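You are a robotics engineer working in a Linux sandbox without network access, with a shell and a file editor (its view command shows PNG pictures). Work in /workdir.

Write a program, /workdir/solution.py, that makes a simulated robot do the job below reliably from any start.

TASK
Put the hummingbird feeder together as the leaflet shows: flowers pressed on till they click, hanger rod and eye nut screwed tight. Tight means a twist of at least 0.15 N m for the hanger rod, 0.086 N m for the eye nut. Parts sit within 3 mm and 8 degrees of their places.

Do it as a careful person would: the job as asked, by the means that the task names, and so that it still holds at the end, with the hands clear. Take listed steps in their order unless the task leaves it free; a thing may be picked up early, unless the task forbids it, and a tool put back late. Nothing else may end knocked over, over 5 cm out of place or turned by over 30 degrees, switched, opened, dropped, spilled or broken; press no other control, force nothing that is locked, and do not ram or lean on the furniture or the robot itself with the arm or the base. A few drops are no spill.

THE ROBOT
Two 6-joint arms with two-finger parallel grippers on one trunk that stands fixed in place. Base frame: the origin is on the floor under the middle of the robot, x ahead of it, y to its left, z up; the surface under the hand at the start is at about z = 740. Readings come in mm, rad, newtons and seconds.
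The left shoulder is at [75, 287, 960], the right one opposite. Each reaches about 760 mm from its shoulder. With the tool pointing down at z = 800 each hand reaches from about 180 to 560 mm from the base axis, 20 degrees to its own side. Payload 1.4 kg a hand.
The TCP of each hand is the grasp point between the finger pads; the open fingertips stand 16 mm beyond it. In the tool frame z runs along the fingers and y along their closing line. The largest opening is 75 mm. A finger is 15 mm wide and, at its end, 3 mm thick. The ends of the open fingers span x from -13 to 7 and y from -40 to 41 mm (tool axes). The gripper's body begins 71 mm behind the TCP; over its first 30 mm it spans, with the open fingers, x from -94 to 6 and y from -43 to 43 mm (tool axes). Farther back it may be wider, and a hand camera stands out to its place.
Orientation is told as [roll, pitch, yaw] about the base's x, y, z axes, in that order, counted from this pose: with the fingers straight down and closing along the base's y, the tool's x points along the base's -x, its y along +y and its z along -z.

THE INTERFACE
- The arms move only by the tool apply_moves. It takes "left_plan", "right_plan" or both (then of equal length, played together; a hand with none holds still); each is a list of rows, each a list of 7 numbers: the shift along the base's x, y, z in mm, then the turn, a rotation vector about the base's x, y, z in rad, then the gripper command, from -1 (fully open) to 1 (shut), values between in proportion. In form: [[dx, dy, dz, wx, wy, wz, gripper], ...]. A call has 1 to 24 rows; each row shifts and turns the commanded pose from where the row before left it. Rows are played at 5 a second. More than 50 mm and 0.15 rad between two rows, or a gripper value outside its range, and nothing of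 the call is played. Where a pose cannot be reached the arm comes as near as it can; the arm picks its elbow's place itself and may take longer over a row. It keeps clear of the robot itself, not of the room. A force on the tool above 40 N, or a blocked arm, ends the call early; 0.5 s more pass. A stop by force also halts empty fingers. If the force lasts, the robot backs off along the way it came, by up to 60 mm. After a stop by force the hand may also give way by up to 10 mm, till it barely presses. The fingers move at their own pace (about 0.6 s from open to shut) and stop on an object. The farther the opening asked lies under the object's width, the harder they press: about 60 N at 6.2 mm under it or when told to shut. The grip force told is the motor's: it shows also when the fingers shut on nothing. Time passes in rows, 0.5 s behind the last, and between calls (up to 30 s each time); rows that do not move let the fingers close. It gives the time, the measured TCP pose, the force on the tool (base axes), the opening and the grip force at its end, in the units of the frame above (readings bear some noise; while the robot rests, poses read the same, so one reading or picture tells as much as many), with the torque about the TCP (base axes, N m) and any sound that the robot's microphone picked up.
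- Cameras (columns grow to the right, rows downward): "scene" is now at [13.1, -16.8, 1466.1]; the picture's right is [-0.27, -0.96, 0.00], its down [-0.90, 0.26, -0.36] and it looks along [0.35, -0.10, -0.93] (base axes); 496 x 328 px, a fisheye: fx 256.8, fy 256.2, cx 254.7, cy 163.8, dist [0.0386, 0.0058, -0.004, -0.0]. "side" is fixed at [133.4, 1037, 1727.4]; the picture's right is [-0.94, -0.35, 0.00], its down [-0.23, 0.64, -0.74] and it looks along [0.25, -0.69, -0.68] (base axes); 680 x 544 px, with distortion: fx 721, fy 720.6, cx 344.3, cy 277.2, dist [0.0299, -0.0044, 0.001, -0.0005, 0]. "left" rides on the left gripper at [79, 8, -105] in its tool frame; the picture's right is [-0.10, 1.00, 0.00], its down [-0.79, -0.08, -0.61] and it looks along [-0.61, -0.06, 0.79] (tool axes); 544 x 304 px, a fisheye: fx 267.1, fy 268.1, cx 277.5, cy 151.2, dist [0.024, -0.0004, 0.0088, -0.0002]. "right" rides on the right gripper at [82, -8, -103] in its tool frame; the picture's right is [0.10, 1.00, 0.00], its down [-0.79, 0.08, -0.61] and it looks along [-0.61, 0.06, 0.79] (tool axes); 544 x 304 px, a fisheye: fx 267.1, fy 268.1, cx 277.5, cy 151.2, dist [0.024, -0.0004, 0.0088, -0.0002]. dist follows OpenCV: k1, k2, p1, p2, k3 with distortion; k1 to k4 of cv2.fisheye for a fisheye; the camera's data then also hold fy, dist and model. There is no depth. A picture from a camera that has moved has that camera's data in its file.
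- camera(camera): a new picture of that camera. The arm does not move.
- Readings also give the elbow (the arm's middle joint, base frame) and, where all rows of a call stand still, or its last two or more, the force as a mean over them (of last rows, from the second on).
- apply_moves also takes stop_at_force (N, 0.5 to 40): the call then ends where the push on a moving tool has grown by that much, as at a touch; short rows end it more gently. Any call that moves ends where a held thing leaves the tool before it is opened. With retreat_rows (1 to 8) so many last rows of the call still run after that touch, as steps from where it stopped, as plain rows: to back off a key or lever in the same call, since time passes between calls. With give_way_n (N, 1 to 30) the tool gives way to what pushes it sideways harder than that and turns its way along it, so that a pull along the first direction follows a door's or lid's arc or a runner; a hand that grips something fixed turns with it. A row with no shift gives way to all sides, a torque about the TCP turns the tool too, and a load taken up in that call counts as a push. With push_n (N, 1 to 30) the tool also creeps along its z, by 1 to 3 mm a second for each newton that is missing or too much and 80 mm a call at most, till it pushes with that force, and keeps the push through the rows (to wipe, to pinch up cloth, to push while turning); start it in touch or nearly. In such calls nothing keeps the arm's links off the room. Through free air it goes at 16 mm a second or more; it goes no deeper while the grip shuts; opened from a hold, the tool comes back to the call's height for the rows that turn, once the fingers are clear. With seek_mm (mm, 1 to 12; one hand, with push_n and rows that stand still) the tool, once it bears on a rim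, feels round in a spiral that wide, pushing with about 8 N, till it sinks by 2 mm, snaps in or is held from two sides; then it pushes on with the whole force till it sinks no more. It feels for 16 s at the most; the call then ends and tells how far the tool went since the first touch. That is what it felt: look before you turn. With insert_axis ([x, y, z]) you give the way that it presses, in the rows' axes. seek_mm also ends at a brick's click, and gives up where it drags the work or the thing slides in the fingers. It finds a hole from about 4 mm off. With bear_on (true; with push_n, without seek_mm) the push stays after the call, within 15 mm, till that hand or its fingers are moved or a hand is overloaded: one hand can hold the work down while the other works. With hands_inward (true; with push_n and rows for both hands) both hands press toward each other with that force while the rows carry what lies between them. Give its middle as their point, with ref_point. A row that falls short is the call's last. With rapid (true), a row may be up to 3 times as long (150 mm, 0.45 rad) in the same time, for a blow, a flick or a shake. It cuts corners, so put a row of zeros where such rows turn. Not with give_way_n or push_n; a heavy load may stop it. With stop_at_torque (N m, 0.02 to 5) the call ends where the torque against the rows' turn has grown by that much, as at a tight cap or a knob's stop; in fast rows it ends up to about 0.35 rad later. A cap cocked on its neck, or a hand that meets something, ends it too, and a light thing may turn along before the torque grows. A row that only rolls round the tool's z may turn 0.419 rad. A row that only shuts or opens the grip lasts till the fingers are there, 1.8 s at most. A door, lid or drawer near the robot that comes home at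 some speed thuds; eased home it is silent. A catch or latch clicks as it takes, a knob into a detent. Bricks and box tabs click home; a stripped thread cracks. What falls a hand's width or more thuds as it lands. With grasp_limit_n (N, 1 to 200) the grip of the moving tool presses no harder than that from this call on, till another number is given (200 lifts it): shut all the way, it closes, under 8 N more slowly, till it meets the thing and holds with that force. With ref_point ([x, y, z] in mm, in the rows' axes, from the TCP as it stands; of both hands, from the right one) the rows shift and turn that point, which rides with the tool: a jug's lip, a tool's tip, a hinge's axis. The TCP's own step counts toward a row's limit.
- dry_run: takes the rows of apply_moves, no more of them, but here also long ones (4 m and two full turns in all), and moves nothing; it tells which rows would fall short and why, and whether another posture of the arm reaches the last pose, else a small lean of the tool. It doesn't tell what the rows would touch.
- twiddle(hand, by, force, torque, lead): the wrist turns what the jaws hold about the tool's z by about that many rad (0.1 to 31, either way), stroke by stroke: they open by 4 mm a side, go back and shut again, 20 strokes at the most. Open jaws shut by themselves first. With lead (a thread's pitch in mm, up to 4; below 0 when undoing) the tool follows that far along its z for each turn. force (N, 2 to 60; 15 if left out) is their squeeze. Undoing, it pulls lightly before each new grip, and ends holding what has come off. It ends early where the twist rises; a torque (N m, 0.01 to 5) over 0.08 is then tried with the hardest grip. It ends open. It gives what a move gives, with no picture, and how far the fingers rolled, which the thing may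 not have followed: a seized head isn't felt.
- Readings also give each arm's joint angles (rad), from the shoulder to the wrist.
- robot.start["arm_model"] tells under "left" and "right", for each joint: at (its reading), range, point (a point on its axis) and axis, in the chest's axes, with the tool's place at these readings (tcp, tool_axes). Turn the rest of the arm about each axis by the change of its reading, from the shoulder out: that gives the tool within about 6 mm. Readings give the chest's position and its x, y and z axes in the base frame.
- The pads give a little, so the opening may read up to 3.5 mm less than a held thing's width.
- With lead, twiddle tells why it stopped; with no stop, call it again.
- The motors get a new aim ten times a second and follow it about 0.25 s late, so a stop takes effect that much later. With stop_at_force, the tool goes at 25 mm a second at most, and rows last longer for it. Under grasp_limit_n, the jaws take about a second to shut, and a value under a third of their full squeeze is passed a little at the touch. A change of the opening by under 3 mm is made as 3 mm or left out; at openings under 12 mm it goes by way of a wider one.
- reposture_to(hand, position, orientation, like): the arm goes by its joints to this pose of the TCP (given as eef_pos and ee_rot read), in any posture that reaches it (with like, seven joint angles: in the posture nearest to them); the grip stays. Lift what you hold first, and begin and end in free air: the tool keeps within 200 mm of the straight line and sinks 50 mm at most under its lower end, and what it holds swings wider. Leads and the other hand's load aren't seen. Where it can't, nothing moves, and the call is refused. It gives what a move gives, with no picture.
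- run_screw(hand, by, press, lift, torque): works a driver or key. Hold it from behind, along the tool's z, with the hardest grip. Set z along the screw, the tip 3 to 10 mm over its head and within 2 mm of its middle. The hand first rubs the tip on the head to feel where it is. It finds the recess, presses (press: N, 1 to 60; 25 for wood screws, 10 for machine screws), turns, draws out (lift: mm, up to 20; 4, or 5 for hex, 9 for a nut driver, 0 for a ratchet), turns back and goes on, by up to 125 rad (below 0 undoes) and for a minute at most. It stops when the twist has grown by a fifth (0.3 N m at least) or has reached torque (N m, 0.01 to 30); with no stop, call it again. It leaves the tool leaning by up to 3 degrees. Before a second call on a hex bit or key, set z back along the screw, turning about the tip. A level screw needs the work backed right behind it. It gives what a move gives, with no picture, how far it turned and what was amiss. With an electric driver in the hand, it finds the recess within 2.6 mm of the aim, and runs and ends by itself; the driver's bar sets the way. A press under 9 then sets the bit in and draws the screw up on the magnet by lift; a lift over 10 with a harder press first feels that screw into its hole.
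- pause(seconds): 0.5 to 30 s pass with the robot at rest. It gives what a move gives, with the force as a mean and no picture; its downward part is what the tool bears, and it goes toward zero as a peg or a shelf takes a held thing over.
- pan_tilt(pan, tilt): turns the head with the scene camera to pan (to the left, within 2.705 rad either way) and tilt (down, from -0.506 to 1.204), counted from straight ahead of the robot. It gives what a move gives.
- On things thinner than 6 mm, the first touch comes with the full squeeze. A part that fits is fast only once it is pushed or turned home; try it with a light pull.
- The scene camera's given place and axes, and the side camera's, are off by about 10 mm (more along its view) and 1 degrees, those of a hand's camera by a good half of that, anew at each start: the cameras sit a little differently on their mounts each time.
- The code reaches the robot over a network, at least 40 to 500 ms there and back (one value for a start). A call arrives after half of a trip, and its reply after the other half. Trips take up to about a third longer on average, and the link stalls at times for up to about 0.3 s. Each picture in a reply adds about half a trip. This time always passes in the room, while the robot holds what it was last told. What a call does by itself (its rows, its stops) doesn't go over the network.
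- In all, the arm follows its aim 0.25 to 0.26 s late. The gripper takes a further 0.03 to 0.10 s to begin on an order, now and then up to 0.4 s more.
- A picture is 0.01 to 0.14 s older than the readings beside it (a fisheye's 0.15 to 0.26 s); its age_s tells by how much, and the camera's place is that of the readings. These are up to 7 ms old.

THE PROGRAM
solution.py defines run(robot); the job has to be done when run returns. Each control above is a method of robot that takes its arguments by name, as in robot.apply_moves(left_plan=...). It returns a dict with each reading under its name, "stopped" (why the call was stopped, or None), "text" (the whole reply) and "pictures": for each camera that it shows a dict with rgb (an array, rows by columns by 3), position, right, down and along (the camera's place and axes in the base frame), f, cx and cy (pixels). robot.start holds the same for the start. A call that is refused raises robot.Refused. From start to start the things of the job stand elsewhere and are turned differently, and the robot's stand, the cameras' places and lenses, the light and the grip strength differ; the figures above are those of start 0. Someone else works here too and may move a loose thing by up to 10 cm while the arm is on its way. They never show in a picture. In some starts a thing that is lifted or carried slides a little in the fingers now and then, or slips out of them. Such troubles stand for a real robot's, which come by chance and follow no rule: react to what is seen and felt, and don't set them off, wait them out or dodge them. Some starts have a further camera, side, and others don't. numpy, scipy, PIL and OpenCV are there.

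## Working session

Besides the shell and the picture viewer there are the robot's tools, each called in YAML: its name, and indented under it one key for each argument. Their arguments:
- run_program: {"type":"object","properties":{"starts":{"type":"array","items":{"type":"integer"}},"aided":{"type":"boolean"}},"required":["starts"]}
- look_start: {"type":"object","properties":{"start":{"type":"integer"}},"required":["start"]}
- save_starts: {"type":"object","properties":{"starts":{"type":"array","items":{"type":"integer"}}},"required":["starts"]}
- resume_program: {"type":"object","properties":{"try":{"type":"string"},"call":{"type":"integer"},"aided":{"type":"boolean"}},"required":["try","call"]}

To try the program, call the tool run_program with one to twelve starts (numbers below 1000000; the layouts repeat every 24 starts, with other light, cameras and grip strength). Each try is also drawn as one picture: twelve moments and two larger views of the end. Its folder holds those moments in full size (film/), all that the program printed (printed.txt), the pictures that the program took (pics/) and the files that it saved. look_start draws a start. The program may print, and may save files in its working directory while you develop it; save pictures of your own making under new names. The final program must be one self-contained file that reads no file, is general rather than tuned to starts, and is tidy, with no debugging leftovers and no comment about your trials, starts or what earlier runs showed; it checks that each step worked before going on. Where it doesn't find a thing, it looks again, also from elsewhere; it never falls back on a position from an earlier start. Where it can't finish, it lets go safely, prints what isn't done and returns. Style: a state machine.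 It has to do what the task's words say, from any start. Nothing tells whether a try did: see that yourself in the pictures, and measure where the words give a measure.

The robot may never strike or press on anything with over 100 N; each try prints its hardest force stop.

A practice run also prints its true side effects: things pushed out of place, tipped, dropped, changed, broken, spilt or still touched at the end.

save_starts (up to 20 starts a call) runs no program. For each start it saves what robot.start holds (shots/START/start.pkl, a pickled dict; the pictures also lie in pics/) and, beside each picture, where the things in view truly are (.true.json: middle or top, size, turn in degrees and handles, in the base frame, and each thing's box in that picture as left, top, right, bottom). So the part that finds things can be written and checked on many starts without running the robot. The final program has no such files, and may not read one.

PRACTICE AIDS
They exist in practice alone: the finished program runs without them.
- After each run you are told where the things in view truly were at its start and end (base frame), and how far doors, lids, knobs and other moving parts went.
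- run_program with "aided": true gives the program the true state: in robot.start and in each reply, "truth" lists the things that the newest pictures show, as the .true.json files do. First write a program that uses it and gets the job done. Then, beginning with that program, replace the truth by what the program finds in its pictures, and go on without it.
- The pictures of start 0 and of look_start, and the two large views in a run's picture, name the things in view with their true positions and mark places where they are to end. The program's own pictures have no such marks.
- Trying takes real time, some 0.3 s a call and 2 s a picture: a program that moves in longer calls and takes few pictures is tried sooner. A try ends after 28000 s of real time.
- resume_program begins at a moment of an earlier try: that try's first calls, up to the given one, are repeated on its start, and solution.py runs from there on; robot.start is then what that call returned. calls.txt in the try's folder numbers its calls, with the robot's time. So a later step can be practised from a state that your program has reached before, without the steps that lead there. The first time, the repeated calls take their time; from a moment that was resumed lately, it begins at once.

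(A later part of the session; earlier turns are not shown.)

```bash
cd /workdir && cat src/p9_job.py | head -420
```

```text
# ---------------------------------------------------------------- the job

PARKED = (-1.15, 250, 1000)
SURVEY = ((-0.35, 250, 950, 0, 0, -0.5), (0.15, 380, 930, 0.15, 0.3, 0.4), (0.75, 280, 950, 0, -0.2, -0.3),
          (0.65, 420, 900, 0, 0.1, 0.5))
SWEEP = [(swing, radius, 940, tilt) for radius, tilt in ((260, 0), (430, 0.15))
         for swing in (0.9, 0.3, -0.3, -0.9, -1.5)[::1 if tilt else -1]]
HEAD_VIEWS = ((0.4, 1.0), (-0.4, 1.0), (1.1, 1.1), (-1.1, 1.1))
SQUEEZE, HARDEST = 40, 200
MISSES = np.mgrid[-5:5.01:0.25, -5:5.01:0.25].reshape(2, -1).T
TRIES_PER_STEP = 24
DETOUR = 1.5


class Thread:
    """A thread of a length in rad, with the twists that have been read while screwing it.

    The twist to be read when it is tight allows for the wrist's friction. It is had only if the hand pushes down
    hard enough, since nothing but the table holds the dish.
    """

    def __init__(self, length, twist, push):
        self.length, self.twist, self.tight_push = length, twist, push
        self.turned, self.strokes, self.twists = 0.0, 0, []

    def seated(self):
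        return max(self.twists[-3:], default=0) > 0.16

    def tight(self):
        return sum(twist >= self.twist for twist in self.twists[-6:]) >= 2

    def push(self):
        slipping = sum(0.16 < twist < self.twist for twist in self.twists[-12:])
        return min(self.tight_push + 1.5 * slipping, 28) if self.seated() else 10


class Step:
    """One step of the leaflet.

    The part goes on the part of an earlier step. Above that part's origin it meets its pin at the entry height, if it
    is no farther off than the capture, sinks to the loose height, and is pressed or screwed down to the seat height.
    """

    def __init__(self, body, on=None, heights=(0, 0, 0), capture=1.1, guides=(), offset=(0, 0), thread=None):
        self.body, self.support, self.level = body, on and on.body, on.level + on.seat if on else TABLE_Z
        self.entry, self.loose, self.seat = heights
        self.capture, self.guides, self.offset, self.thread = capture, guides, np.array([*offset[:2], 0.0]), thread
        self.clear = 14 + (self.entry if body.kind is FLOWER or not on else on.body.kind.height)
        self.pushes = (10, 16, 22, 28) if body.kind is FLOWER else (3,)
        self.done = False
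        self.tries = 0

    def place(self, height):
        return act(self.support.T, self.offset) + height * UP


def leaflet(bodies):
    dish, ring, cover, *flowers, rod, guard, moat, nut = bodies
    base = Step(dish)
    lid = Step(cover, base, (73, 35.8, 35.8), guides=(dish, ring))
    hanger = Step(rod, base, (73, 67.5, 59.8), guides=(cover,), thread=Thread(37, 0.28, 19))
    return [base, Step(ring, base, (35.6, 23.7, 23.7), 2.2, (dish,)), lid,
            *(Step(flower, lid, (14.6, 9.5, 8), 0.9, (cover,), peg) for flower, peg in zip(flowers, circle(PEG_CIRCLE, 5))),
            hanger, Step(guard, hanger, (90, 36.8, 36.8), guides=(rod, cover)),
            Step(moat, hanger, (105, 70.8, 70.8), guides=(guard, rod)),
            Step(nut, hanger, (105, 100, 94), guides=(guard, moat, rod), thread=Thread(37, 0.21, 12))]


class Job:
    """The state machine: each state does its work and returns the next state."""

    def __init__(self, robot):
        self.rig = Rig(robot)
        self.world, self.sight, self.arms = self.rig.world, self.rig.sight, self.rig.arms
        self.steps = leaflet(self.world.bodies)
        self.step, self.dish = self.steps[0], self.steps[0].body
        self.room = self.planner = self.arm = self.body = self.grasp = self.rest = self.up = None
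        self.astray = False

    def run(self):
        state = self.survey
        while state:
            try:
                state = state()
            except (Trouble, self.rig.robot.Refused) as trouble:
                print(f"Trouble: {trouble}.")
                self.step.tries += 1
                if self.step.tries < TRIES_PER_STEP + 6:
                    state = self.recover
                else:
                    state = self.let_go if self.world.held() else None
        left = [step.body.kind.name for step in self.steps if not step.done]
        print("Not done: " + ", ".join(left) + "." if left else "The feeder is put together.")

    # ------------------------------------------------------------ states

    def survey(self):
        """Finds the parts from the head, then lets each hand's camera calibrate its arm on them."""
        for side, arm in self.arms.items():
            arm.reposture(stance(side, *PARKED))
        views = [self.look_from_head(*way) for way in HEAD_VIEWS[:2]]
        self.room = Room(self.world, views)
        for side in reversed(SIDES):
            arm, located = self.use(side), 0
            for where in SURVEY:
                self.go(stance(side, *where))
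                for span in (19, FULL_OPENING) * (located < 2):
                    arm.set_fingers(span)
                    located += self.sight.locate_camera(self.rig.picture(side, masked=False), arm.opening)
                self.look()
        self.room = Room(self.world, views)
        self.planner = Planner(self.world, self.room)
        return self.choose

    def choose(self):
        """Decides what comes next."""
        step = next((step for step in self.steps if not step.done), None)
        if step is None or step.tries > TRIES_PER_STEP:
            return self.finish
        self.step, self.body, self.grasp = step, step.body, None
        step.tries += 1
        if self.astray:
            return self.find_feeder
        if step.body is self.dish:
            return self.find if self.dish.lost else self.make_room
        if step.body.fitted:
            return self.regrip
        if step.body.kind is FLOWER:
            self.take_nearest_flower()
        if self.body.lost:
            return self.find
        return self.prepare([None, 0] if self.body.rest == 0 else [next_rest(self.body), self.body.rest])

    def make_room(self):
        """Clears a place that both hands can work at and stands the dish there."""
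        planner = self.planner
        if planner.site is None:
            planner.choose_site(self.dish)
        for body in self.world.known():
            if body is not self.dish and not body.fitted and planner.spare(body, planner.site) < 0:
                self.body = body
                return self.prepare([body.rest])
        if norm(self.dish.T[:2, 3] - planner.site) > 15:
            return self.prepare([0])
        self.dish.fitted = self.step.done = True
        return self.choose

    def find(self):
        """Looks for a lost part: from the head, then with each hand's camera from all round."""
        self.use(None)
        for way in HEAD_VIEWS:
            self.look_from_head(*way, any_rest=True)
            if not self.body.lost:
                return self.choose
        for side in reversed(SIDES):
            self.use(side).span = FULL_OPENING
            for where in SWEEP:
                self.go(stance(side, *where))
                self.look(any_rest=True)
                if not self.body.lost:
                    return self.choose
        self.sight.disproved.clear()
        self.body.socketed = self.body.kind is ROD and not self.body.socketed
        raise Trouble(f"the {self.body.kind.name} is nowhere to be seen")

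    def find_feeder(self):
        """Looks from the head for what has been built so far; room has to be made round it anew."""
        self.use(None)
        for way in HEAD_VIEWS:
            view = self.look_from_head(*way)
            for body in reversed(self.world.known()):
                if body.fitted and body.kind.radius > 60 and self.sight.follow_feeder(view, body, 40):
                    self.astray = self.steps[0].done = False
                    self.dish.fitted = len(self.world.built()) > 1
                    self.planner.site = self.dish.T[:2, 3].copy() if self.dish.fitted else None
                    return self.choose
        raise Trouble("the feeder is nowhere to be seen")

    def inspect(self):
        """Takes a near look at a part that has only been seen from afar."""
        body = self.body
        arm = self.use(min(SIDES, key=lambda side: norm(body.T[:3, 3] - arm_base(side))))
        tool, arm.span = self.planner.viewpoint(arm.side, body), FULL_OPENING
        if tool is not None:
            self.go_to(tool)
            self.look(body)
        if not body.sure:
            self.sight.give_up(body)
        return self.choose

    def pick(self):
        """Grasps a part that lies on the table and lifts it."""
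        body, arm = self.body, self.use(self.grasp.side)
        for _ in range(4):
            arm.span = self.grasp.opening
            self.go_to(self.grasp.hover(body.T))
            self.sighted(body)
            grasp = self.planner.grasp(body, [arm.side], self.rest, like=self.grasp)
            if grasp is None:
                return self.choose
            self.grasp = grasp
            off = difference(grasp.hover(body.T), arm.tool())
            if norm(off[:3]) < 14 and norm(off[3:]) < 0.12 and arm.span == grasp.opening:
                break
        else:
            raise Trouble(f"the {body.kind.name} is not where it seems")
        self.approach(body)
        hold = grasp.hold
        short = -5 * arm.dip_way(hold.in_tool)[0] * hold.low
        arm.glide(shifted(grasp.tool(body.T), short + way_out(grasp.R)), pace=0.12, free=False)
        self.look(body)
        arm.settle(shifted(grasp.tool(body.T), short), hold.in_tool, np.diag([1, 1, 0.8, 0.02, 0.02, 0.04]), tries=4)
        if hold.low:
            arm.dip(hold.in_tool, 11)
        self.close_on(body)
        self.up = arm.tool()[2, :3]
        self.raise_by(28)
        self.sighted(body)
        return self.fit if self.rest is None else self.set_down

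    def set_down(self):
        """Sets the held part down where, and so that, it can be taken better."""
        body, arm, world = self.body, self.arm, self.world
        lying = 1 < body.kind.rests[body.rest][0] < 2

        def up():
            return self.up if lying and self.rest == body.rest else rest_up(body.kind, self.rest, body.T[:3, :3])

        def goal(height):
            resting = self.planner.resting(body, up(), self.rest)
            return pose(rot_z(rotvec(R @ resting[:3, :3].T)[2]), [*spot, height]) @ resting

        fitters = self.fitters()
        taker = arm.side if arm.side in fitters else fitters[0]
        spot, R = self.planner.berth(body, up(), self.rest, self.grasp.opening, taker,
                                     self.planner.site if body is self.dish else None)
        self.go_to(goal(24))
        self.look(body)
        arm.glide(goal(4))
        arm.settle(goal(4), body.T[:3, 3], np.diag([4, 4, 2, 0.02, 0.02, 0.1]), tries=2)
        arm.glide(goal(-2.5), pace=0.06, free=False)
        self.release()
        tilt, height = body.kind.rests[self.rest]
        R = body.T[:3, :3]
        level = math.cos(tilt) * UP + math.sin(tilt) * unit(R[:, 2] * [1, 1, 0])
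        world.place(body, pose(turn_onto(R[:, 2], level) @ R, [*body.T[:2, 3], TABLE_Z + height]),
                    3 * RESTING + FIRM + 0.05 * SPIN)
        body.rest, body.sure = self.rest, self.rest == 0
        self.withdraw(body)
        return self.choose

    def fit(self):
        """Brings the held part over its pin and lowers it there, feeling round for the pin if it misses."""
        step, body, arm = self.step, self.body, self.arm
        R = self.planner.fitting_turn(step, arm.side, body.T, [step.place(step.clear), step.place(step.seat)],
                                      self.grasp.opening, [body])
        if R is None:
            raise Trouble(f"the {body.kind.name} can't be fitted as it is held")
        aside = R[:2, 1] * (body.kind.radius + 25) * (body.kind in (COVER, GUARD))
        aside *= np.sign(aside @ (arm.tool()[:2, 3] - step.place(0)[:2]))
        self.rig.clicked = False
        for spread in (0.9, 1.8):
            self.go_to(self.upright(R, step.clear, aside))
            step.support.turn_known = False
            self.sighted(body, *step.guides)
            arm.glide(self.upright(R, step.clear))
            if self.feel_for_pin(R, spread):
                if step.thread:
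                    step.thread.turned = 0.0
                return self.screw if step.thread else self.press if body.kind is FLOWER else self.leave
            arm.glide(self.upright(R, step.clear), pace=0.12, free=False)
        raise Trouble(f"the {body.kind.name} does not go on")

    def press(self):
        """Presses the held part down: gently, or if it is a flower ever harder till it clicks."""
        arm, q = self.arm, self.arm.q
        way = unit(self.dish.T[:3, 3] - 300 * UP - self.step.place(0))
        for force in self.step.pushes:
            if not self.rig.clicked:
                arm.push(q, force * way)
        arm.push(arm.q, np.zeros(3))
        if self.body.kind is FLOWER and not self.rig.clicked:
            raise Trouble("the flower does not click")
        return self.leave

    def screw(self):
        """Makes one stroke with the held rod or nut, in short strides once it is on its seat."""
        step, arm, thread = self.step, self.arm, self.step.thread
        start = self.upright(arm.tool()[:3, :3], self.over_support()[2])
        room = min(PI if self.body.kind is NUT else 3.6, SIDES[arm.side] * arm.q[5] + 1.9)
        axis, angle = step.place(0), 0.0
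        while angle < room - 0.05 and not thread.tight():
            stride = min(0.12 if thread.seated() else room / 4, room - angle)
            arm.swivel(start, axis, -angle, -angle - stride, force=-thread.push() * UP)
            angle += stride
            thread.twists.append(arm.twist())
        thread.turned += angle
        thread.strokes += 1
        arm.push(arm.q, np.zeros(3))
        self.world.blur(self.world.doubt(self.world.built(), (6 if thread.seated() else 0.7) * RESTING))
        self.release(wide=True)
        self.tie(np.interp(thread.turned, [0, thread.length], [step.loose, step.seat]), 2)
        if thread.strokes > thread.length and not thread.tight():
            raise Trouble(f"the {self.body.kind.name} does not get tight")
        return self.leave if thread.tight() else self.regrip

    def regrip(self):
        """Takes hold anew of a part that is on its pin but not yet fast."""
        step, body, hold, sides = self.step, self.body, HOLDS[self.body.kind][0], self.fitters()
        arm = self.arm if self.arm and self.arm.side in sides else self.use(sides[0])
        opening = self.wide_opening()
        headings = AROUND if hold.closing is None else azimuth(body.T[:3, :3] @ hold.closing) + np.array([-PI, PI]) / 2
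        R = self.planner.fitting_turn(step, arm.side, pose(DOWN, hold.in_tool), [act(body.T, hold.point)], opening,
                                      self.world.built(), headings)
        if R is None:
            raise Trouble(f"no hand can get at the {body.kind.name}")
        self.grasp = grasp = Grasp(arm.side, body.kind, hold, R, body.T, opening)
        if norm(grasp.tool(body.T)[:3, 3] - arm.tool()[:3, 3]) < 15:
            arm.refresh()
            back = wrap(azimuth(R[:, 0]) - azimuth(arm.tool()[:, 0]) - PI + 0.5) + PI - 0.5
            arm.swivel(grasp.tool(body.T), body.T[:3, 3], -back, 0)
        else:
            arm.span = opening
            self.go_to(grasp.hover(body.T))
            self.sighted(body, *step.guides)
            self.approach(body, *step.guides)
            arm.glide(grasp.tool(body.T), pace=0.15, free=False)
        self.look(body, *step.guides)
        arm.settle(grasp.tool(body.T), hold.in_tool, np.diag([1, 1, 2, 0.02, 0.02, 0.06]), tries=3)
        self.close_on(body)
        return self.screw if step.thread else self.press

    def leave(self):
        """Lets go of a part that is home and checks that it sits at its height."""
        step, body = self.step, self.body
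        if body.hand:
            self.release()
        self.withdraw(body, *step.guides)
        if self.over_support()[2] > step.seat + 3.5:
            raise Trouble(f"the {body.kind.name} sits too high")
        self.tie(step.seat, 0.3)
        step.done = True
        self.planner.failed.clear()
        if body.kind is FLOWER:
            step.support.take_on(body, step.offset + step.seat * UP)
        if all(other.done for other in self.steps if other.body.kind is FLOWER):
            for other in self.world.built():
                other.turn_matters, other.turn_known, other.extras = False, False, []
        return self.choose

    def recover(self):
        """Brings the hand back to an empty, raised state after any trouble."""
        step, arm, body = self.step, self.arm, self.world.held()
        if self.planner is None:
            return self.survey
        if arm is None:
            return self.choose
        if self.grasp:
            self.planner.failed.append(self.grasp)
        if step.thread:
            step.thread.twists.clear()
        arm.push(arm.q, np.zeros(3))
        if body and arm.opening < self.grasp.hold.width - 4.5:
            self.release()
            body.lost, body.sure = not body.fitted, body.fitted
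        elif body and not body.fitted:
            self.raise_by(max(10, 0 if self.rest is not None else step.clear - self.over_support()[2]))
            self.rest = body.rest
            return self.set_down
        elif body:
            self.release(wide=True)
        elif self.grasp and arm.span < self.grasp.opening:
            if arm.opening < 1:
                self.body.lost, self.body.sure, self.body.fitted = self.body.fitted, False, False
            arm.set_fingers(self.grasp.opening)
        if arm.tool()[2, 3] < TABLE_Z + 230:
            self.raise_by(45)
        self.look(any_rest=True)
        return self.choose

    def let_go(self):
        """Lowers a part that can be brought nowhere till it bears on something, and leaves it there."""
        arm, body = self.arm, self.world.held()
        self.world.detach(body)
        count = int((act(body.T, body.kind.cloud())[:, 2].min() - TABLE_Z) / 15) + 2
        self.rig.call("apply_moves", **{arm.side + "_plan": [[0, 0, -15, 0, 0, 0, 1]] * min(count, 24)}, stop_at_force=10)
        arm.sync(arm.q, exact=False)
        arm.set_fingers(self.grasp.opening)
        self.raise_by(90)
        return self.finish

    def finish(self):
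        """Takes the hands clear."""
        self.use(None)

    # ------------------------------------------------------------ helpers

    def prepare(self, rests):
        """Plans a grasp for fitting the part (None) or for setting it down in a rest; later ones mean more handling."""
        least = np.inf
        for detour, rest in enumerate(rests):
            grasp = self.planner.grasp(self.body, self.fitters() if rest is None else SIDES, rest)
            if grasp and grasp.risk + self.step.tries * DETOUR * detour < least:
                self.grasp, self.rest, least = grasp, rest, grasp.risk
        if self.grasp and (self.body.sure or self.grasp.R[2, 2] < -0.85):
            return self.pick
        if not self.body.sure:
            return self.inspect
        self.body.sure = False
        raise Trouble(f"no hand can get at the {self.body.kind.name}")

    def fitters(self):
        """The arms that have room to work at the place of the part in hand, or else the one that has the most."""
        step = next(step for step in self.steps if step.body is self.body)
        hold, site, room = HOLDS[step.body.kind][0], self.dish.T[:2, 3] if self.dish.fitted else self.planner.site, {}
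        height = step.level + (step.entry if step.thread else step.clear) + hold.point[2] + hold.in_tool[2]
        for side in SIDES:
            out = unit(site - arm_base(side)[:2])
```

```bash
cd /workdir && sed -n 420,562p src/p9_job.py
```

```text
            out = unit(site - arm_base(side)[:2])
            R = turns(rot_z, [azimuth(out)] if step.thread else AROUND) @ DOWN
            room[side] = slack(self.planner.joints(side, stacked(R, [*(site + out * norm(step.offset)), height]))).max()
        return [side for side in SIDES if room[side] > min(0.1, max(room.values()) - 0.04)]

    def take_nearest_flower(self):
        """The flowers are alike, so the handiest one is taken for the next peg."""
        waiting = [step for step in self.steps if step.body.kind is FLOWER and not step.body.fitted]
        nearest = min(waiting, key=lambda step: np.inf if step.body.lost else norm(step.body.T[:2, 3] - self.dish.T[:2, 3]))
        self.step.body, nearest.body = nearest.body, self.step.body
        self.body = self.step.body

    def over_support(self):
        return self.world.pose(self.body)[:3, 3] - self.step.place(0)

    def upright(self, R, height, offset=(0, 0)):
        """The tool's pose, turned about like R, that holds the part upright at this height over its place."""
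        held = self.body.T
        R = turn_onto(R @ held[:3, 2], UP) @ R
        return pose(R, self.step.place(height) + [*offset, 0] - R @ held[:3, 3])

    def approach(self, body, *guides):
        """Brings the open hand near its hold in stages, looking after each and making good a miss before going on."""
        arm, grasp, out = self.arm, self.grasp, way_out(self.grasp.R)
        arm.glide(grasp.hover(body.T))
        for _ in range(5):
            off = arm.tool()[:3, 3] - grasp.tool(body.T)[:3, 3]
            aligned = norm(off - (off @ out) * out) < 4.5
            if aligned and off @ out < 30:
                break
            arm.glide(shifted(grasp.tool(body.T), max(22, off @ out - 38 * aligned) * out))
            self.sighted(body, *guides)

    def feel_for_pin(self, R, spread):
        """Taps the held part down where its pin most likely is, given the misses so far; returns whether it went on."""
        step, distances = self.step, np.linalg.norm(MISSES, axis=1)
        belief = np.exp(-0.5 * (distances / spread) ** 2) + 0.03 * np.exp(-0.5 * (distances / 2.5) ** 2)
        catches = 0.9 / (1 + np.exp((np.linalg.norm(MISSES[:, None] - MISSES, axis=-1) - step.capture) / 0.2))
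        for attempt in range(8):
            self.arm.glide(self.upright(R, step.entry + 5.5), pace=0.11, free=attempt == 0)
            self.look(self.body, *step.guides)
            if self.tap(R, MISSES[np.argmax(catches @ belief)]):
                return True
            belief *= 1 - catches[np.argmin(np.linalg.norm(MISSES - self.over_support()[:2], axis=1))]
            self.look(self.body, *step.guides)
        return False

    def tap(self, R, offset):
        """Lowers the held part at this offset from its pin; returns whether it went on."""
        step, arm, origin = self.step, self.arm, self.body.T[:3, 3]
        way = arm.dip_way(origin)[0]
        tolerance = np.diag([0.35 * step.capture] * 2 + [1, 0.015, 0.015, 0.15])
        tolerance[:3, 2] = 1.6 * way
        arm.settle(shifted(self.upright(R, step.entry, offset), -3.8 * way), origin, tolerance, tries=8)
        arm.dip(origin, self.over_support()[2] - step.entry + 7)
        if self.over_support()[2] > step.entry - 2.2:
            return False
        arm.glide(self.upright(R, step.loose - 2, self.over_support()[:2]), pace=0.1, force=-2 * UP)
        self.body.fitted = self.over_support()[2] < step.loose + max(2.8, 0.3 * (step.entry - step.loose))
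        return self.body.fitted

    def tie(self, height, doubt):
        """Takes in that the fitted part stands upright on its pin at this height."""
        world, step = self.world, self.step
        play = (0.1, 0.002) if step.thread else (1.2 if step.body.kind is RING else 0.15, 0.01)
        world.blur(world.doubt([step.body], [1, 1, 8, 0.05, 0.05, 0], act(step.body.T, self.grasp.hold.point)))
        T, H = world.relative(world.body_frame(step.support), world.body_frame(step.body))
        error = np.r_[step.offset + height * UP - T[:3, 3], np.cross(T[:3, 2], UP)[:2]]
        world.require(H[:5], error, np.array([play[0], play[0], doubt, play[1], play[1]]))

    def close_on(self, body):
        """Shuts the fingers, which draw the part to their middle."""
        world, arm, hold = self.world, self.arm, self.grasp.hold
        arm.set_fingers(0, HARDEST if body.fitted and self.step.thread else SQUEEZE)
        if not hold.width - 4.5 < arm.opening < min(self.grasp.opening - 6, hold.width + 8):
            raise Trouble(f"the fingers have not closed on the {body.kind.name}")
        world.attach(body, arm.side)
        point = act(body.T, hold.point)
        if not body.fitted:
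            world.blur(world.doubt([body], [0.4, 2, 0.3, 0.02, 0.1 if hold.low else 0.015, 0.06], point))
        world.require(world.rows(body.slot, lever(point - body.T[:3, 3]))[1:2], -point[1:2],
                      1.0 if body.fitted else 0.5 if body.kind in (FLOWER, NUT) else 0.15)

    def wide_opening(self):
        """An opening in which the fingers can turn round the part."""
        return 11 + (32.4 if self.body.kind is NUT else HOLDS[self.body.kind][0].width + 3)

    def release(self, wide=False):
        body = self.world.held()
        self.world.detach(body)
        self.arm.set_fingers(self.wide_opening() if wide else self.grasp.opening)

    def withdraw(self, body, *others):
        """Draws the open hand off a part and looks at it."""
        self.arm.glide(self.grasp.hover(body.T, self.arm.tool()), pace=0.18)
        self.world.blur(self.world.doubt([body], [0.5, 0.5, 1, 0.01, 0.01, 0]) * body.fitted)
        self.look(body, *others)

    def use(self, side):
        """Parks the other arm and returns this one."""
        if self.arm is not None and self.arm.side != side:
            self.go(stance(self.arm.side, *PARKED))
        self.arm = self.arms.get(side)
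        return self.arm

    def go(self, q):
        arm, load = self.arm, self.world.held()
        if load is None:
            arm.refresh()
        path = self.room.route(arm.side, np.clip(q, Q_LOW, Q_HIGH), max(arm.opening, arm.span), load)
        arm.follow(path, pace=0.5 if load else 0.8)

    def go_to(self, tool):
        self.go(self.arm.chain.reach(tool))

    def raise_by(self, height):
        self.arm.glide(shifted(self.arm.tool(), height * UP), pace=0.15, free=False)

    def look(self, *first, any_rest=False):
        return self.study(self.rig.picture(self.arm.side), first, any_rest)

    def look_from_head(self, pan, tilt, any_rest=False):
        self.rig.call("pan_tilt", pan=pan, tilt=tilt)
        view = self.rig.picture("scene")
        self.study(view, (), any_rest)
        return view

    def study(self, view, first, any_rest):
        seen = self.sight.track(view, first)
        return seen + self.sight.search(view, [body for body in self.world.bodies if body.lost], any_rest)

    def sighted(self, body, *guides):
        """Takes a picture that has to show one at least of the guides, and the part unless it is merely hidden."""
        seen = self.look(body, *guides)
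        if guides and not any(guide in seen for guide in guides):
            self.astray = True
            raise Trouble("the feeder is not to be seen where it should be")
        if body not in seen and (body.hand or body.lost or not body.sure):
            raise Trouble(f"the {body.kind.name} is not to be seen where it should be")


def run(robot):
    Job(robot).run()
```

```bash
cd /workdir && cat src/p3_parts.py src/p7_arm.py
```

```text
# ---------------------------------------------------------------- the parts

class Kind:
    """What is known of a part beforehand.

    The plain shape is round; the full one has the spokes, pegs or petals, which repeat by the period.
    The hull is a set of rings round it, each from an inner to an outer radius and from one height to another.
    Each rest is a tilt about x and the height of the part's origin when it lies so on the table.
    """

    def __init__(self, name, colour, hull, plain, full=None, period=0.0, rests=()):
        self.name, self.colour, self.hull, self.period = name, colour, np.array(hull, float), period
        self.plain, self.full = plain, full or plain
        self.rests = [(0.0, 0.0), *rests]
        self.radius, self.height = self.hull[:, 1].max(), self.hull[:, 3].max()
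        self.middle = UP * self.height / 2
        self.span = math.hypot(self.radius, self.height / 2)

    def distance(self, points):
        """How far points in the part's frame lie outside its hull."""
        r, z = np.hypot(points[..., :1], points[..., 1:2]), points[..., 2:]
        inner, outer, low, high = self.hull.T
        across, along = np.maximum(np.where(inner > 0, inner - r, -99), r - outer), np.maximum(low - z, z - high)
        return (np.hypot(np.maximum(across, 0), np.maximum(along, 0)) + np.minimum(np.maximum(across, along), 0)).min(-1)

    def cloud(self):
        """Points all over the hull."""
        return np.vstack([circle(r, int(r / 2.6) + 4, z) for inner, outer, low, high in self.hull
                          for r in np.linspace(inner, outer, int((outer - inner) / 18) + 2)
                          for z in np.linspace(low, high, int((high - low) / 18) + 2)])


class EyeNut(Kind):
    def distance(self, points):
        barrel = np.maximum(np.hypot(points[..., 0], points[..., 1]) - 10, abs(points[..., 2] - 7.6) - 7.6)
        eye = np.hypot(np.hypot(points[..., 0], points[..., 2] - 33) - 13.4, points[..., 1]) - 2.8
        return np.minimum(barrel, eye)

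    def cloud(self):
        return np.vstack([circle(10, 8), circle(10, 8, 15.2), act(EYE[0].T, circle(16.2, 12))])


def ring_of(count, profile, colour, T, flush=-1):
    return [Lathe(profile, colour, pose(rot_z(2 * PI * k / count)) @ T, flush) for k in range(count)]


PEG_CIRCLE = 44.0
HOOPS = [Lathe([(66.8, 0), (71.15, 0), (71.15, 8.45), (66.8, 8.45), (66.8, 0)], GREEN),
         Lathe([(90.8, 11.4), (93.9, 11.4), (96, 13.5), (96, 17.4), (93.9, 19.5), (90.8, 19.5), (88.7, 17.4),
                (88.7, 13.5), (90.8, 11.4)], GREEN)]
SPOKES = ring_of(8, [(2.6, 0), (2.6, 22.9)], GREEN, pose(rot_y(1.06), [71, 0, 3.3]))
LID = [Lathe([(4.24, 0), (65.9, 0), (65.9, 3), (11.9, 6), (11.9, 24), (4.24, 24), (4.24, 0)], RED)]
PEGS = ring_of(5, [(8.8, 2), (8.8, 8), (3.33, 8), (3.33, 13.6), (2.5, 14.6), (0, 14.6)], RED, pose(t=[PEG_CIRCLE, 0, 0]))
CALYX = [(3.3, 6), (3.3, 0), (7.87, 0), (7.87, 9.1), (12.3, 17.45)]
PETALS = ring_of(5, [(0, 17.45), (6.28, 17.45), (6.28, 18.3), (0, 18.3)], YELLOW, pose(t=[7.28, 0, 0]), 2)
BARREL = [Lathe([(4.17, 3), (4.17, 0), (9.85, 0), (9.85, 15.4), (4.6, 19), (0, 19)], BRASS)]
EYE = [Lathe(circle(2.7, 12)[[*range(12), 0], :2] + [13.5, 0], BRASS, pose(rot_x(PI / 2), [0, 0, 33]))]
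ROD_SOCKET = [Lathe([(30, 0), (30, 8), (13.5, 8)], -1)]
BLOCK = Box([-27, -27, 0], [87, 27, 14])

DISH = Kind("dish", RED, [(0, 73, 0, 24), (0, 64.4, 0, 36), (0, 4, 0, 73)], [
    Lathe([(0, 0), (46.6, 0), (63, 19.5)], -1),
    Lathe([(63, 19.5), (73, 19.8), (73, 23.7), (64.4, 23.7), (64.4, 35.6), (61.2, 35.6),
           (61.2, 20.1), (44.4, 3.9), (8.6, 3.9), (6.7, 35.8), (0, 35.8)], RED),
    Lathe([(0, 35.8), (4, 35.8), (4, 72), (3, 73), (0, 73)], BRASS)])
RING = Kind("perch ring", GREEN, [(66.8, 71.2, 0, 8.5), (88.7, 96, 11.4, 19.5)], HOOPS, HOOPS + SPOKES, PI / 4)
COVER = Kind("cover", RED, [(0, 66, 0, 6), (35, 53, 0, 11.5), (0, 11.9, 0, 24)], LID, LID + PEGS, 2 * PI / 5)
FLOWER = Kind("flower", YELLOW, [(0, 7.9, 0, 18.3), (0, 13.5, 13, 18.3)],
              [Lathe(CALYX + [(12.8, 17.5), (12.8, 18.3), (0, 18.3)], YELLOW)],
              [Lathe(CALYX + [(3.5, 17.5), (3.5, 18.4), (1.8, 18.4), (1.8, 10)], YELLOW, flush=6)] + PETALS,
              2 * PI / 5, [(PI, 18.3), (1.29, 7.56)])
ROD = Kind("hanger rod", BRASS, [(0, 13, 0, 22), (0, 4, 0, 105), (0, 9.9, 49.6, 51.8)], [
    Lathe([(4.2, 5), (4.2, 0), (13, 0), (13, 19.2), (3.95, 24.6), (3.95, 49.6), (9.85, 49.6), (9.85, 51.8), (2.9, 51.8),
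           (2.9, 104.2), (2.1, 105), (0, 105)], BRASS)], rests=[(1.67, 14.85)])
GUARD = Kind("rain guard", WHITE, [(0, 70, 0, 9), (0, 50, 0, 17), (0, 11.9, 0, 34)], [
    Lathe([(3.2, 15), (68, 0), (70.1, 0), (70.1, 2.7), (44.5, 13.8), (11.9, 18.6), (11.9, 34), (3.2, 34), (3.2, 15)], WHITE)])
MOAT = Kind("ant moat", GREEN, [(0, 23, 0, 23.2)], [
    Lathe([(3.4, 0), (20.75, 0), (22.9, 21.3), (19.7, 21.3), (18.75, 3.3), (8.07, 3.3), (8.07, 23.2), (3.4, 23.2),
           (3.4, 0)], GREEN)], rests=[(PI, 23.2), (1.47, 20.65)])
NUT = EyeNut("eye nut", BRASS, [(0, 10, 0, 49.2), (0, 16.2, 22, 44)], BARREL + EYE, period=PI, rests=[(1.798, 13.17)])
KIT = [DISH, RING, COVER, FLOWER, FLOWER, FLOWER, FLOWER, FLOWER, ROD, GUARD, MOAT, NUT]


SHIFTING, TURNING, FITTING = range(3)
PAD_MIDDLE, PAD_END, PAD_TIP, PAD_CORNER = (0, 0), (1, 10.5), (-2, 14), (3.9, 12.7)


class Hold:
    """A way to grasp a part: a point of it lies at a place (x, z) on the pads, with the fingers so far apart.

    The grade is the most exacting use that it is good for. Without a closing direction the fingers may close any way
    across the part's axis; slant is how far they may be askew for shifting the part. A hold at the pads' corners lies
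    so near the table that it is taken with the fingers resting there.
    """

    def __init__(self, grade, point, pad, width, closing=None, slant=0.0):
        self.grade, self.point, self.in_tool = grade, np.array(point, float), np.array([pad[0], 0.0, pad[1]])
        self.width, self.closing, self.slant, self.low = width, closing, slant, pad == PAD_CORNER


HOLDS = {
    DISH: [Hold(FITTING, 62 * UP, PAD_MIDDLE, 8)],
    RING: [Hold(FITTING, 92.35 * way + 15.4 * UP, (0.7, 7), 7.3, way) for way in circle(1, 16)[1::2]],
    COVER: [Hold(FITTING, 16 * UP, (1, 10), 23.8), Hold(TURNING, 20 * UP, PAD_END, 23.8)],
    FLOWER: [Hold(FITTING, 17.5 * UP, (0.6, 6), 26), Hold(TURNING, 17.5 * UP, PAD_END, 26),
             Hold(TURNING, 4 * UP, PAD_END, 15.7), Hold(SHIFTING, 17.5 * UP, PAD_TIP, 26, slant=0.3)],
    ROD: [Hold(FITTING, 50.7 * UP, PAD_MIDDLE, 19.7), Hold(TURNING, 72 * UP, PAD_MIDDLE, 5.8),
          Hold(TURNING, 80 * UP, PAD_END, 5.8, slant=0.3)],
    GUARD: [Hold(FITTING, 27 * UP, (1, 10), 23.8), Hold(TURNING, 30 * UP, PAD_END, 23.8)],
    MOAT: [Hold(FITTING, 20 * UP, (0.3, 3), 45.6), Hold(TURNING, 19 * UP, PAD_END, 45.6),
           Hold(SHIFTING, 20 * UP, PAD_TIP, 45.6, slant=0.3)],
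    NUT: [Hold(FITTING, 36 * UP, PAD_MIDDLE, 5.6, (0, 1, 0)), Hold(TURNING, 33 * UP, PAD_CORNER, 32.4, (1, 0, 0)),
          Hold(TURNING, 7 * UP, (1, 10), 20, (1, 0, 0), 0.3),
          *(Hold(SHIFTING, 33 * UP, PAD_CORNER, 32.4, rot_y(angle)[:, 0]) for angle in (-0.4, 0.4)),
          *(Hold(SHIFTING, [0, -2, 33] - 9 * way, PAD_CORNER, 50, way, 0.1)
            for way in (rot_y(angle)[:, 2] for angle in (-0.45, 0, 0.45)))]}


class Body:
    """One part. Its pose is told in the tool's frame while a hand holds it, else in the base frame."""

    def __init__(self, kind, slot):
        self.kind, self.slot = kind, slot
        self.T = None
        self.hand = None
        self.rest = int(kind is NUT)
        self.lost = True
        self.sure = False
        self.turn_known = False
        self.turn_matters = bool(kind.period)
        self.fitted = False
        self.buried = False
        self.socketed = kind is ROD
        self.extras = []

    def shape(self, detailed=True):
        own = self.kind.full + self.extras if detailed and self.turn_known else self.kind.plain
        return own + ROD_SOCKET * self.socketed

    def take_on(self, other, place):
        """Adds the shape of a part that stands fast and upright at this place on it."""
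        T = pose(rot_z(azimuth(self.T[:3, :3].T @ other.T[:3, 0])), place)
        self.extras += [Lathe(lathe.profile, lathe.colour, M, lathe.flush) for lathe, M in placed(other.shape(), T)]
        other.buried = True


# ---------------------------------------------------------------- moving the arms

TRAIL = np.array([5, 22, 17, 11, 11, 11]) * 1e-3      # how far friction lets each joint trail its command
SCATTER = np.array([1.5, 3, 4, 3, 1.8, 2]) * 1e-3
STIFFNESS = np.array([80, 80, 80, 10, 10, 10]) * 1e3  # N mm / rad
SUBSETS = [np.flatnonzero(bits) for bits in itertools.product((0, 1), repeat=6)][1:]
FULL_OPENING = 75.0
STALE_ROWS = 180


def effort(side, q, force):
    """The joint commands, beyond q, with which the TCP pushes with this force."""
    return 0 if force is None else forward(side, q)[1][:3].T @ force / STIFFNESS


class Arm:
    """Commands one soft arm so that its joints, rather than its commands, end where they are wanted."""

    def __init__(self, rig, side):
        self.rig, self.side, self.chain = rig, side, rig.world.chains[side]
        self.trail = np.array([-TRAIL, TRAIL])
        self.way = np.zeros(6)
        self.span = FULL_OPENING
        self.sync(self.q, exact=False)

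    @property
    def q(self):
        return self.chain.q

    @property
    def opening(self):
        return self.rig.reading[self.side + "_gripper_width"]

    def tool(self):
        return self.chain.tool()

    def sync(self, aim, exact):
        self.aim, self.command = aim.copy(), forward(self.side, aim)[0]
        self.rows = 0 if exact else STALE_ROWS

    def refresh(self):
        """The robot's own command creeps off the one that is kept here, so it is set anew from time to time."""
        if self.rows >= STALE_ROWS:
            self.reposture(np.clip(self.aim, Q_LOW + 0.01, Q_HIGH - 0.01))

    def reposture(self, q):
        """Goes to these joint angles by the robot's own means, after which the command is known exactly."""
        T = forward(self.side, q)[0]
        R = T[:3, :3] @ DOWN
        angles = [math.atan2(R[2, 1], R[2, 2]), -math.asin(R[2, 0]), azimuth(R[:, 0])]
        reply = self.rig.call("reposture_to", hand=self.side, position=T[:3, 3].tolist(), orientation=angles,
                              like=np.insert(q, 2, 0).tolist())
        self.sync(self.q if reply["stopped"] else q, exact=not reply["stopped"])

    def strides(self, a, b):
        """The fewest rows, as a fraction, in which the tool gets from one set of joint angles to another."""
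        step = forward(self.side, (a + b) / 2)[1] @ (b - a)
        return max(norm(step[:3]) / 46, norm(step[3:]) / 0.14, abs(b - a).max() / 0.16)

    def play(self, aims, **options):
        """Plays joint commands as rows. The robot rounds rows, so they are rounded here and the rest is carried on."""
        rows = []
        for aim in aims:
            for part in np.linspace(self.aim, aim, int(self.strides(self.aim, aim)) + 2)[1:]:
                step = difference(forward(self.side, part)[0], self.command)
                step = np.r_[step[:3].round(1), step[3:].round(3)]
                self.command, self.aim = nudged(self.command, step), part
                rows.append([*step.tolist(), round(1 - 2 * self.span / FULL_OPENING, 3)])
        self.rows += len(rows)
        for first in range(0, len(rows), 24):
            reply = self.rig.call("apply_moves", **{self.side + "_plan": rows[first:first + 24]}, **options)
            if reply["stopped"] or "out of reach" in reply["text"]:
                self.sync(self.q, exact=False)
                self.refresh()
                raise Trouble(reply["stopped"] or f"the {self.side} arm has fallen short")

    def set_fingers(self, span, squeeze=None):
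        self.span = float(np.clip(span, 0, FULL_OPENING))
        self.play([self.aim] * 4, **({"grasp_limit_n": squeeze} if squeeze else {}))

    def allowance(self, way):
        return self.trail.mean(0) + way * (self.trail[1] - self.trail[0]) / 2

    def learn(self, before, way):
        """Learns the friction from the joints that have just moved in free air."""
        for j in np.flatnonzero((abs(way) > 0.99) & ((self.q - before) * way > 0.002)):
            end = int(way[j] > 0)
            miss = self.aim[j] - self.q[j] - self.trail[end, j]
            miss = np.clip(miss, -0.012, 0.012) * (abs(miss) < 0.03)
            self.trail[end, j] += 0.6 * miss
            self.trail[1 - end, j] += 0.3 * miss
        half = np.clip((self.trail[1] - self.trail[0]) / 2, 0.6 * TRAIL, 1.6 * TRAIL)
        self.trail = np.clip(self.trail.mean(0), -0.03, 0.03) + np.outer([-1, 1], half)

    def follow(self, goals, pace=0.7, force=None, free=True):
        """Goes through these joint angles, easing in and out, and pushes with the given force on top."""
        points = np.array([self.q, *goals])
        marks = np.cumsum([0] + [self.strides(a, b) + 1e-6 for a, b in zip(points, points[1:])])
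        calls = int(marks[-1] / pace / 18) + 1
        speeds = np.minimum(1, (np.arange(int(marks[-1] / calls / pace) + 4) + 1) / 3)
        speeds *= np.minimum(1, np.arange(len(speeds), 0, -1) ** 1.3 / 6)
        for call in range(calls):
            before = last = self.q
            aims = []
            for mark in (call + np.cumsum(speeds) / speeds.sum()) * marks[-1] / calls:
                goal = np.array([np.interp(mark, marks, column) for column in points.T])
                self.way = np.clip(self.way + (goal - last) / 0.002, -1, 1)
                aims.append(goal + self.allowance(self.way) + effort(self.side, goal, force))
                last = goal
            self.play(aims + aims[-1:])
            if free and force is None:
                self.learn(before, self.way)

    def push(self, q, force):
        """Changes the push at these joint angles smoothly to this force."""
        end = q + effort(self.side, q, force)
        self.play([*np.linspace(self.aim, end, 5)[1:], end])

    def trace(self, tools, pace, **options):
        self.follow([self.chain.reach(T) for T in tools], pace, **options)

    def glide(self, T, pace=0.25, **options):
        """Moves the tool along a straight line."""
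        start = self.tool()
        step = difference(T, start)
        count = int(max(norm(step[:3]) / 12, norm(step[3:]) / 0.08)) + 1
        self.trace([nudged(start, step * (k + 1) / count) for k in range(count)], pace, **options)

    def swivel(self, T, axis, start, end, **options):
        """Takes the tool through the poses that T has when turned about an upright axis from one angle to another."""
        angles = np.linspace(start, end, int(abs(end - start) / 0.1) + 2)[1:]
        self.trace([pose(rot_z(angle), axis) @ shifted(T, -axis) for angle in angles], 0.85, **options)

    def twist(self):
        """The torque against a clockwise turn, the wrist's own friction included."""
        return self.rig.reading[self.side + "_moment"][2]

    def trim(self, error, point, tolerance):
        """Takes out a small error in the pose of a point on the tool, with as few joints as will do it."""
        T, J = forward(self.side, self.q)
        J = np.linalg.solve(tolerance, lever(point - self.tool()[:3, 3]) @ J)
        error, best = np.linalg.solve(tolerance, error), None
        for joints in SUBSETS:
            A = J[:, joints]
            turn = np.linalg.solve(A.T @ A + 20 * np.eye(len(joints)), A.T @ error)
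            cost = norm(error - A @ turn) ** 2 + norm(A * SCATTER[joints]) ** 2
            if best is None or cost < best[0]:
                best = cost, joints, turn
        _, joints, turn = best
        before, change = self.q, np.zeros(6)
        change[joints] = turn
        self.way = np.sign(change)
        aim = before + change + self.allowance(self.way)
        self.play([aim + self.way * np.clip(0.006 - abs(change) / 2, 0, 1), aim, aim])
        self.learn(before, self.way)
        stuck = (self.q - before) * self.way < 0.0008
        self.trail += 0.0015 * np.array([np.minimum(self.way, 0), np.maximum(self.way, 0)]) * stuck

    def settle(self, goal, point, tolerance, tries=6):
        """Trims the tool's pose till a point on it, given in the tool's frame, is as near its goal as asked."""
        for allowed in [1] * tries + [2] * 4:
            at = self.tool() @ pose(t=point)
            error = difference(goal @ pose(t=point), at)
            if abs(np.linalg.solve(tolerance, error)).max() < allowed:
                break
            self.trim(error, at[:3, 3], tolerance)

    def dip_way(self, point):
        """How a point on the tool moves, for each mm that it sinks, when only the shoulder turns."""
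        T, J = forward(self.side, self.q + self.chain.offsets(self.q))
        way = lever(T[:3, :3] @ point)[:3] @ J[:, 1]
        return way / -way[2], -1 / way[2]

    def dip(self, point, depth):
        """Lowers the hand by the shoulder alone, so that friction keeps the other joints just where they are."""
        self.way = np.array([0, 1.0, 0, 0, 0, 0])
        start = self.q + self.allowance(self.way)
        end = start + self.way * depth * self.dip_way(point)[1]
        self.play([*np.linspace(start, end, int(depth / 1.5) + 2), end])


class Rig:
    """The robot, with all that it has learnt from its readings and pictures."""

    def __init__(self, robot):
        self.robot, self.reading = robot, robot.start
        self.clicked = False
        self.world = World(robot.start)
        self.sight = Sight(self.world)
        self.arms = {side: Arm(self, side) for side in SIDES}

    def call(self, control, **arguments):
        self.reading = getattr(self.robot, control)(**arguments)
        self.clicked |= bool(re.search("heard:.*(snap|click)", self.reading["text"]))
        for side in SIDES:
            self.world.follow(side, joints_read(side, self.reading))
        return self.reading

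    def picture(self, name, masked=True):
        picture = self.robot.camera(camera=name)["pictures"][name]
        return self.sight.view(name, picture, self.arms[name].opening if masked and name in SIDES else None)
```

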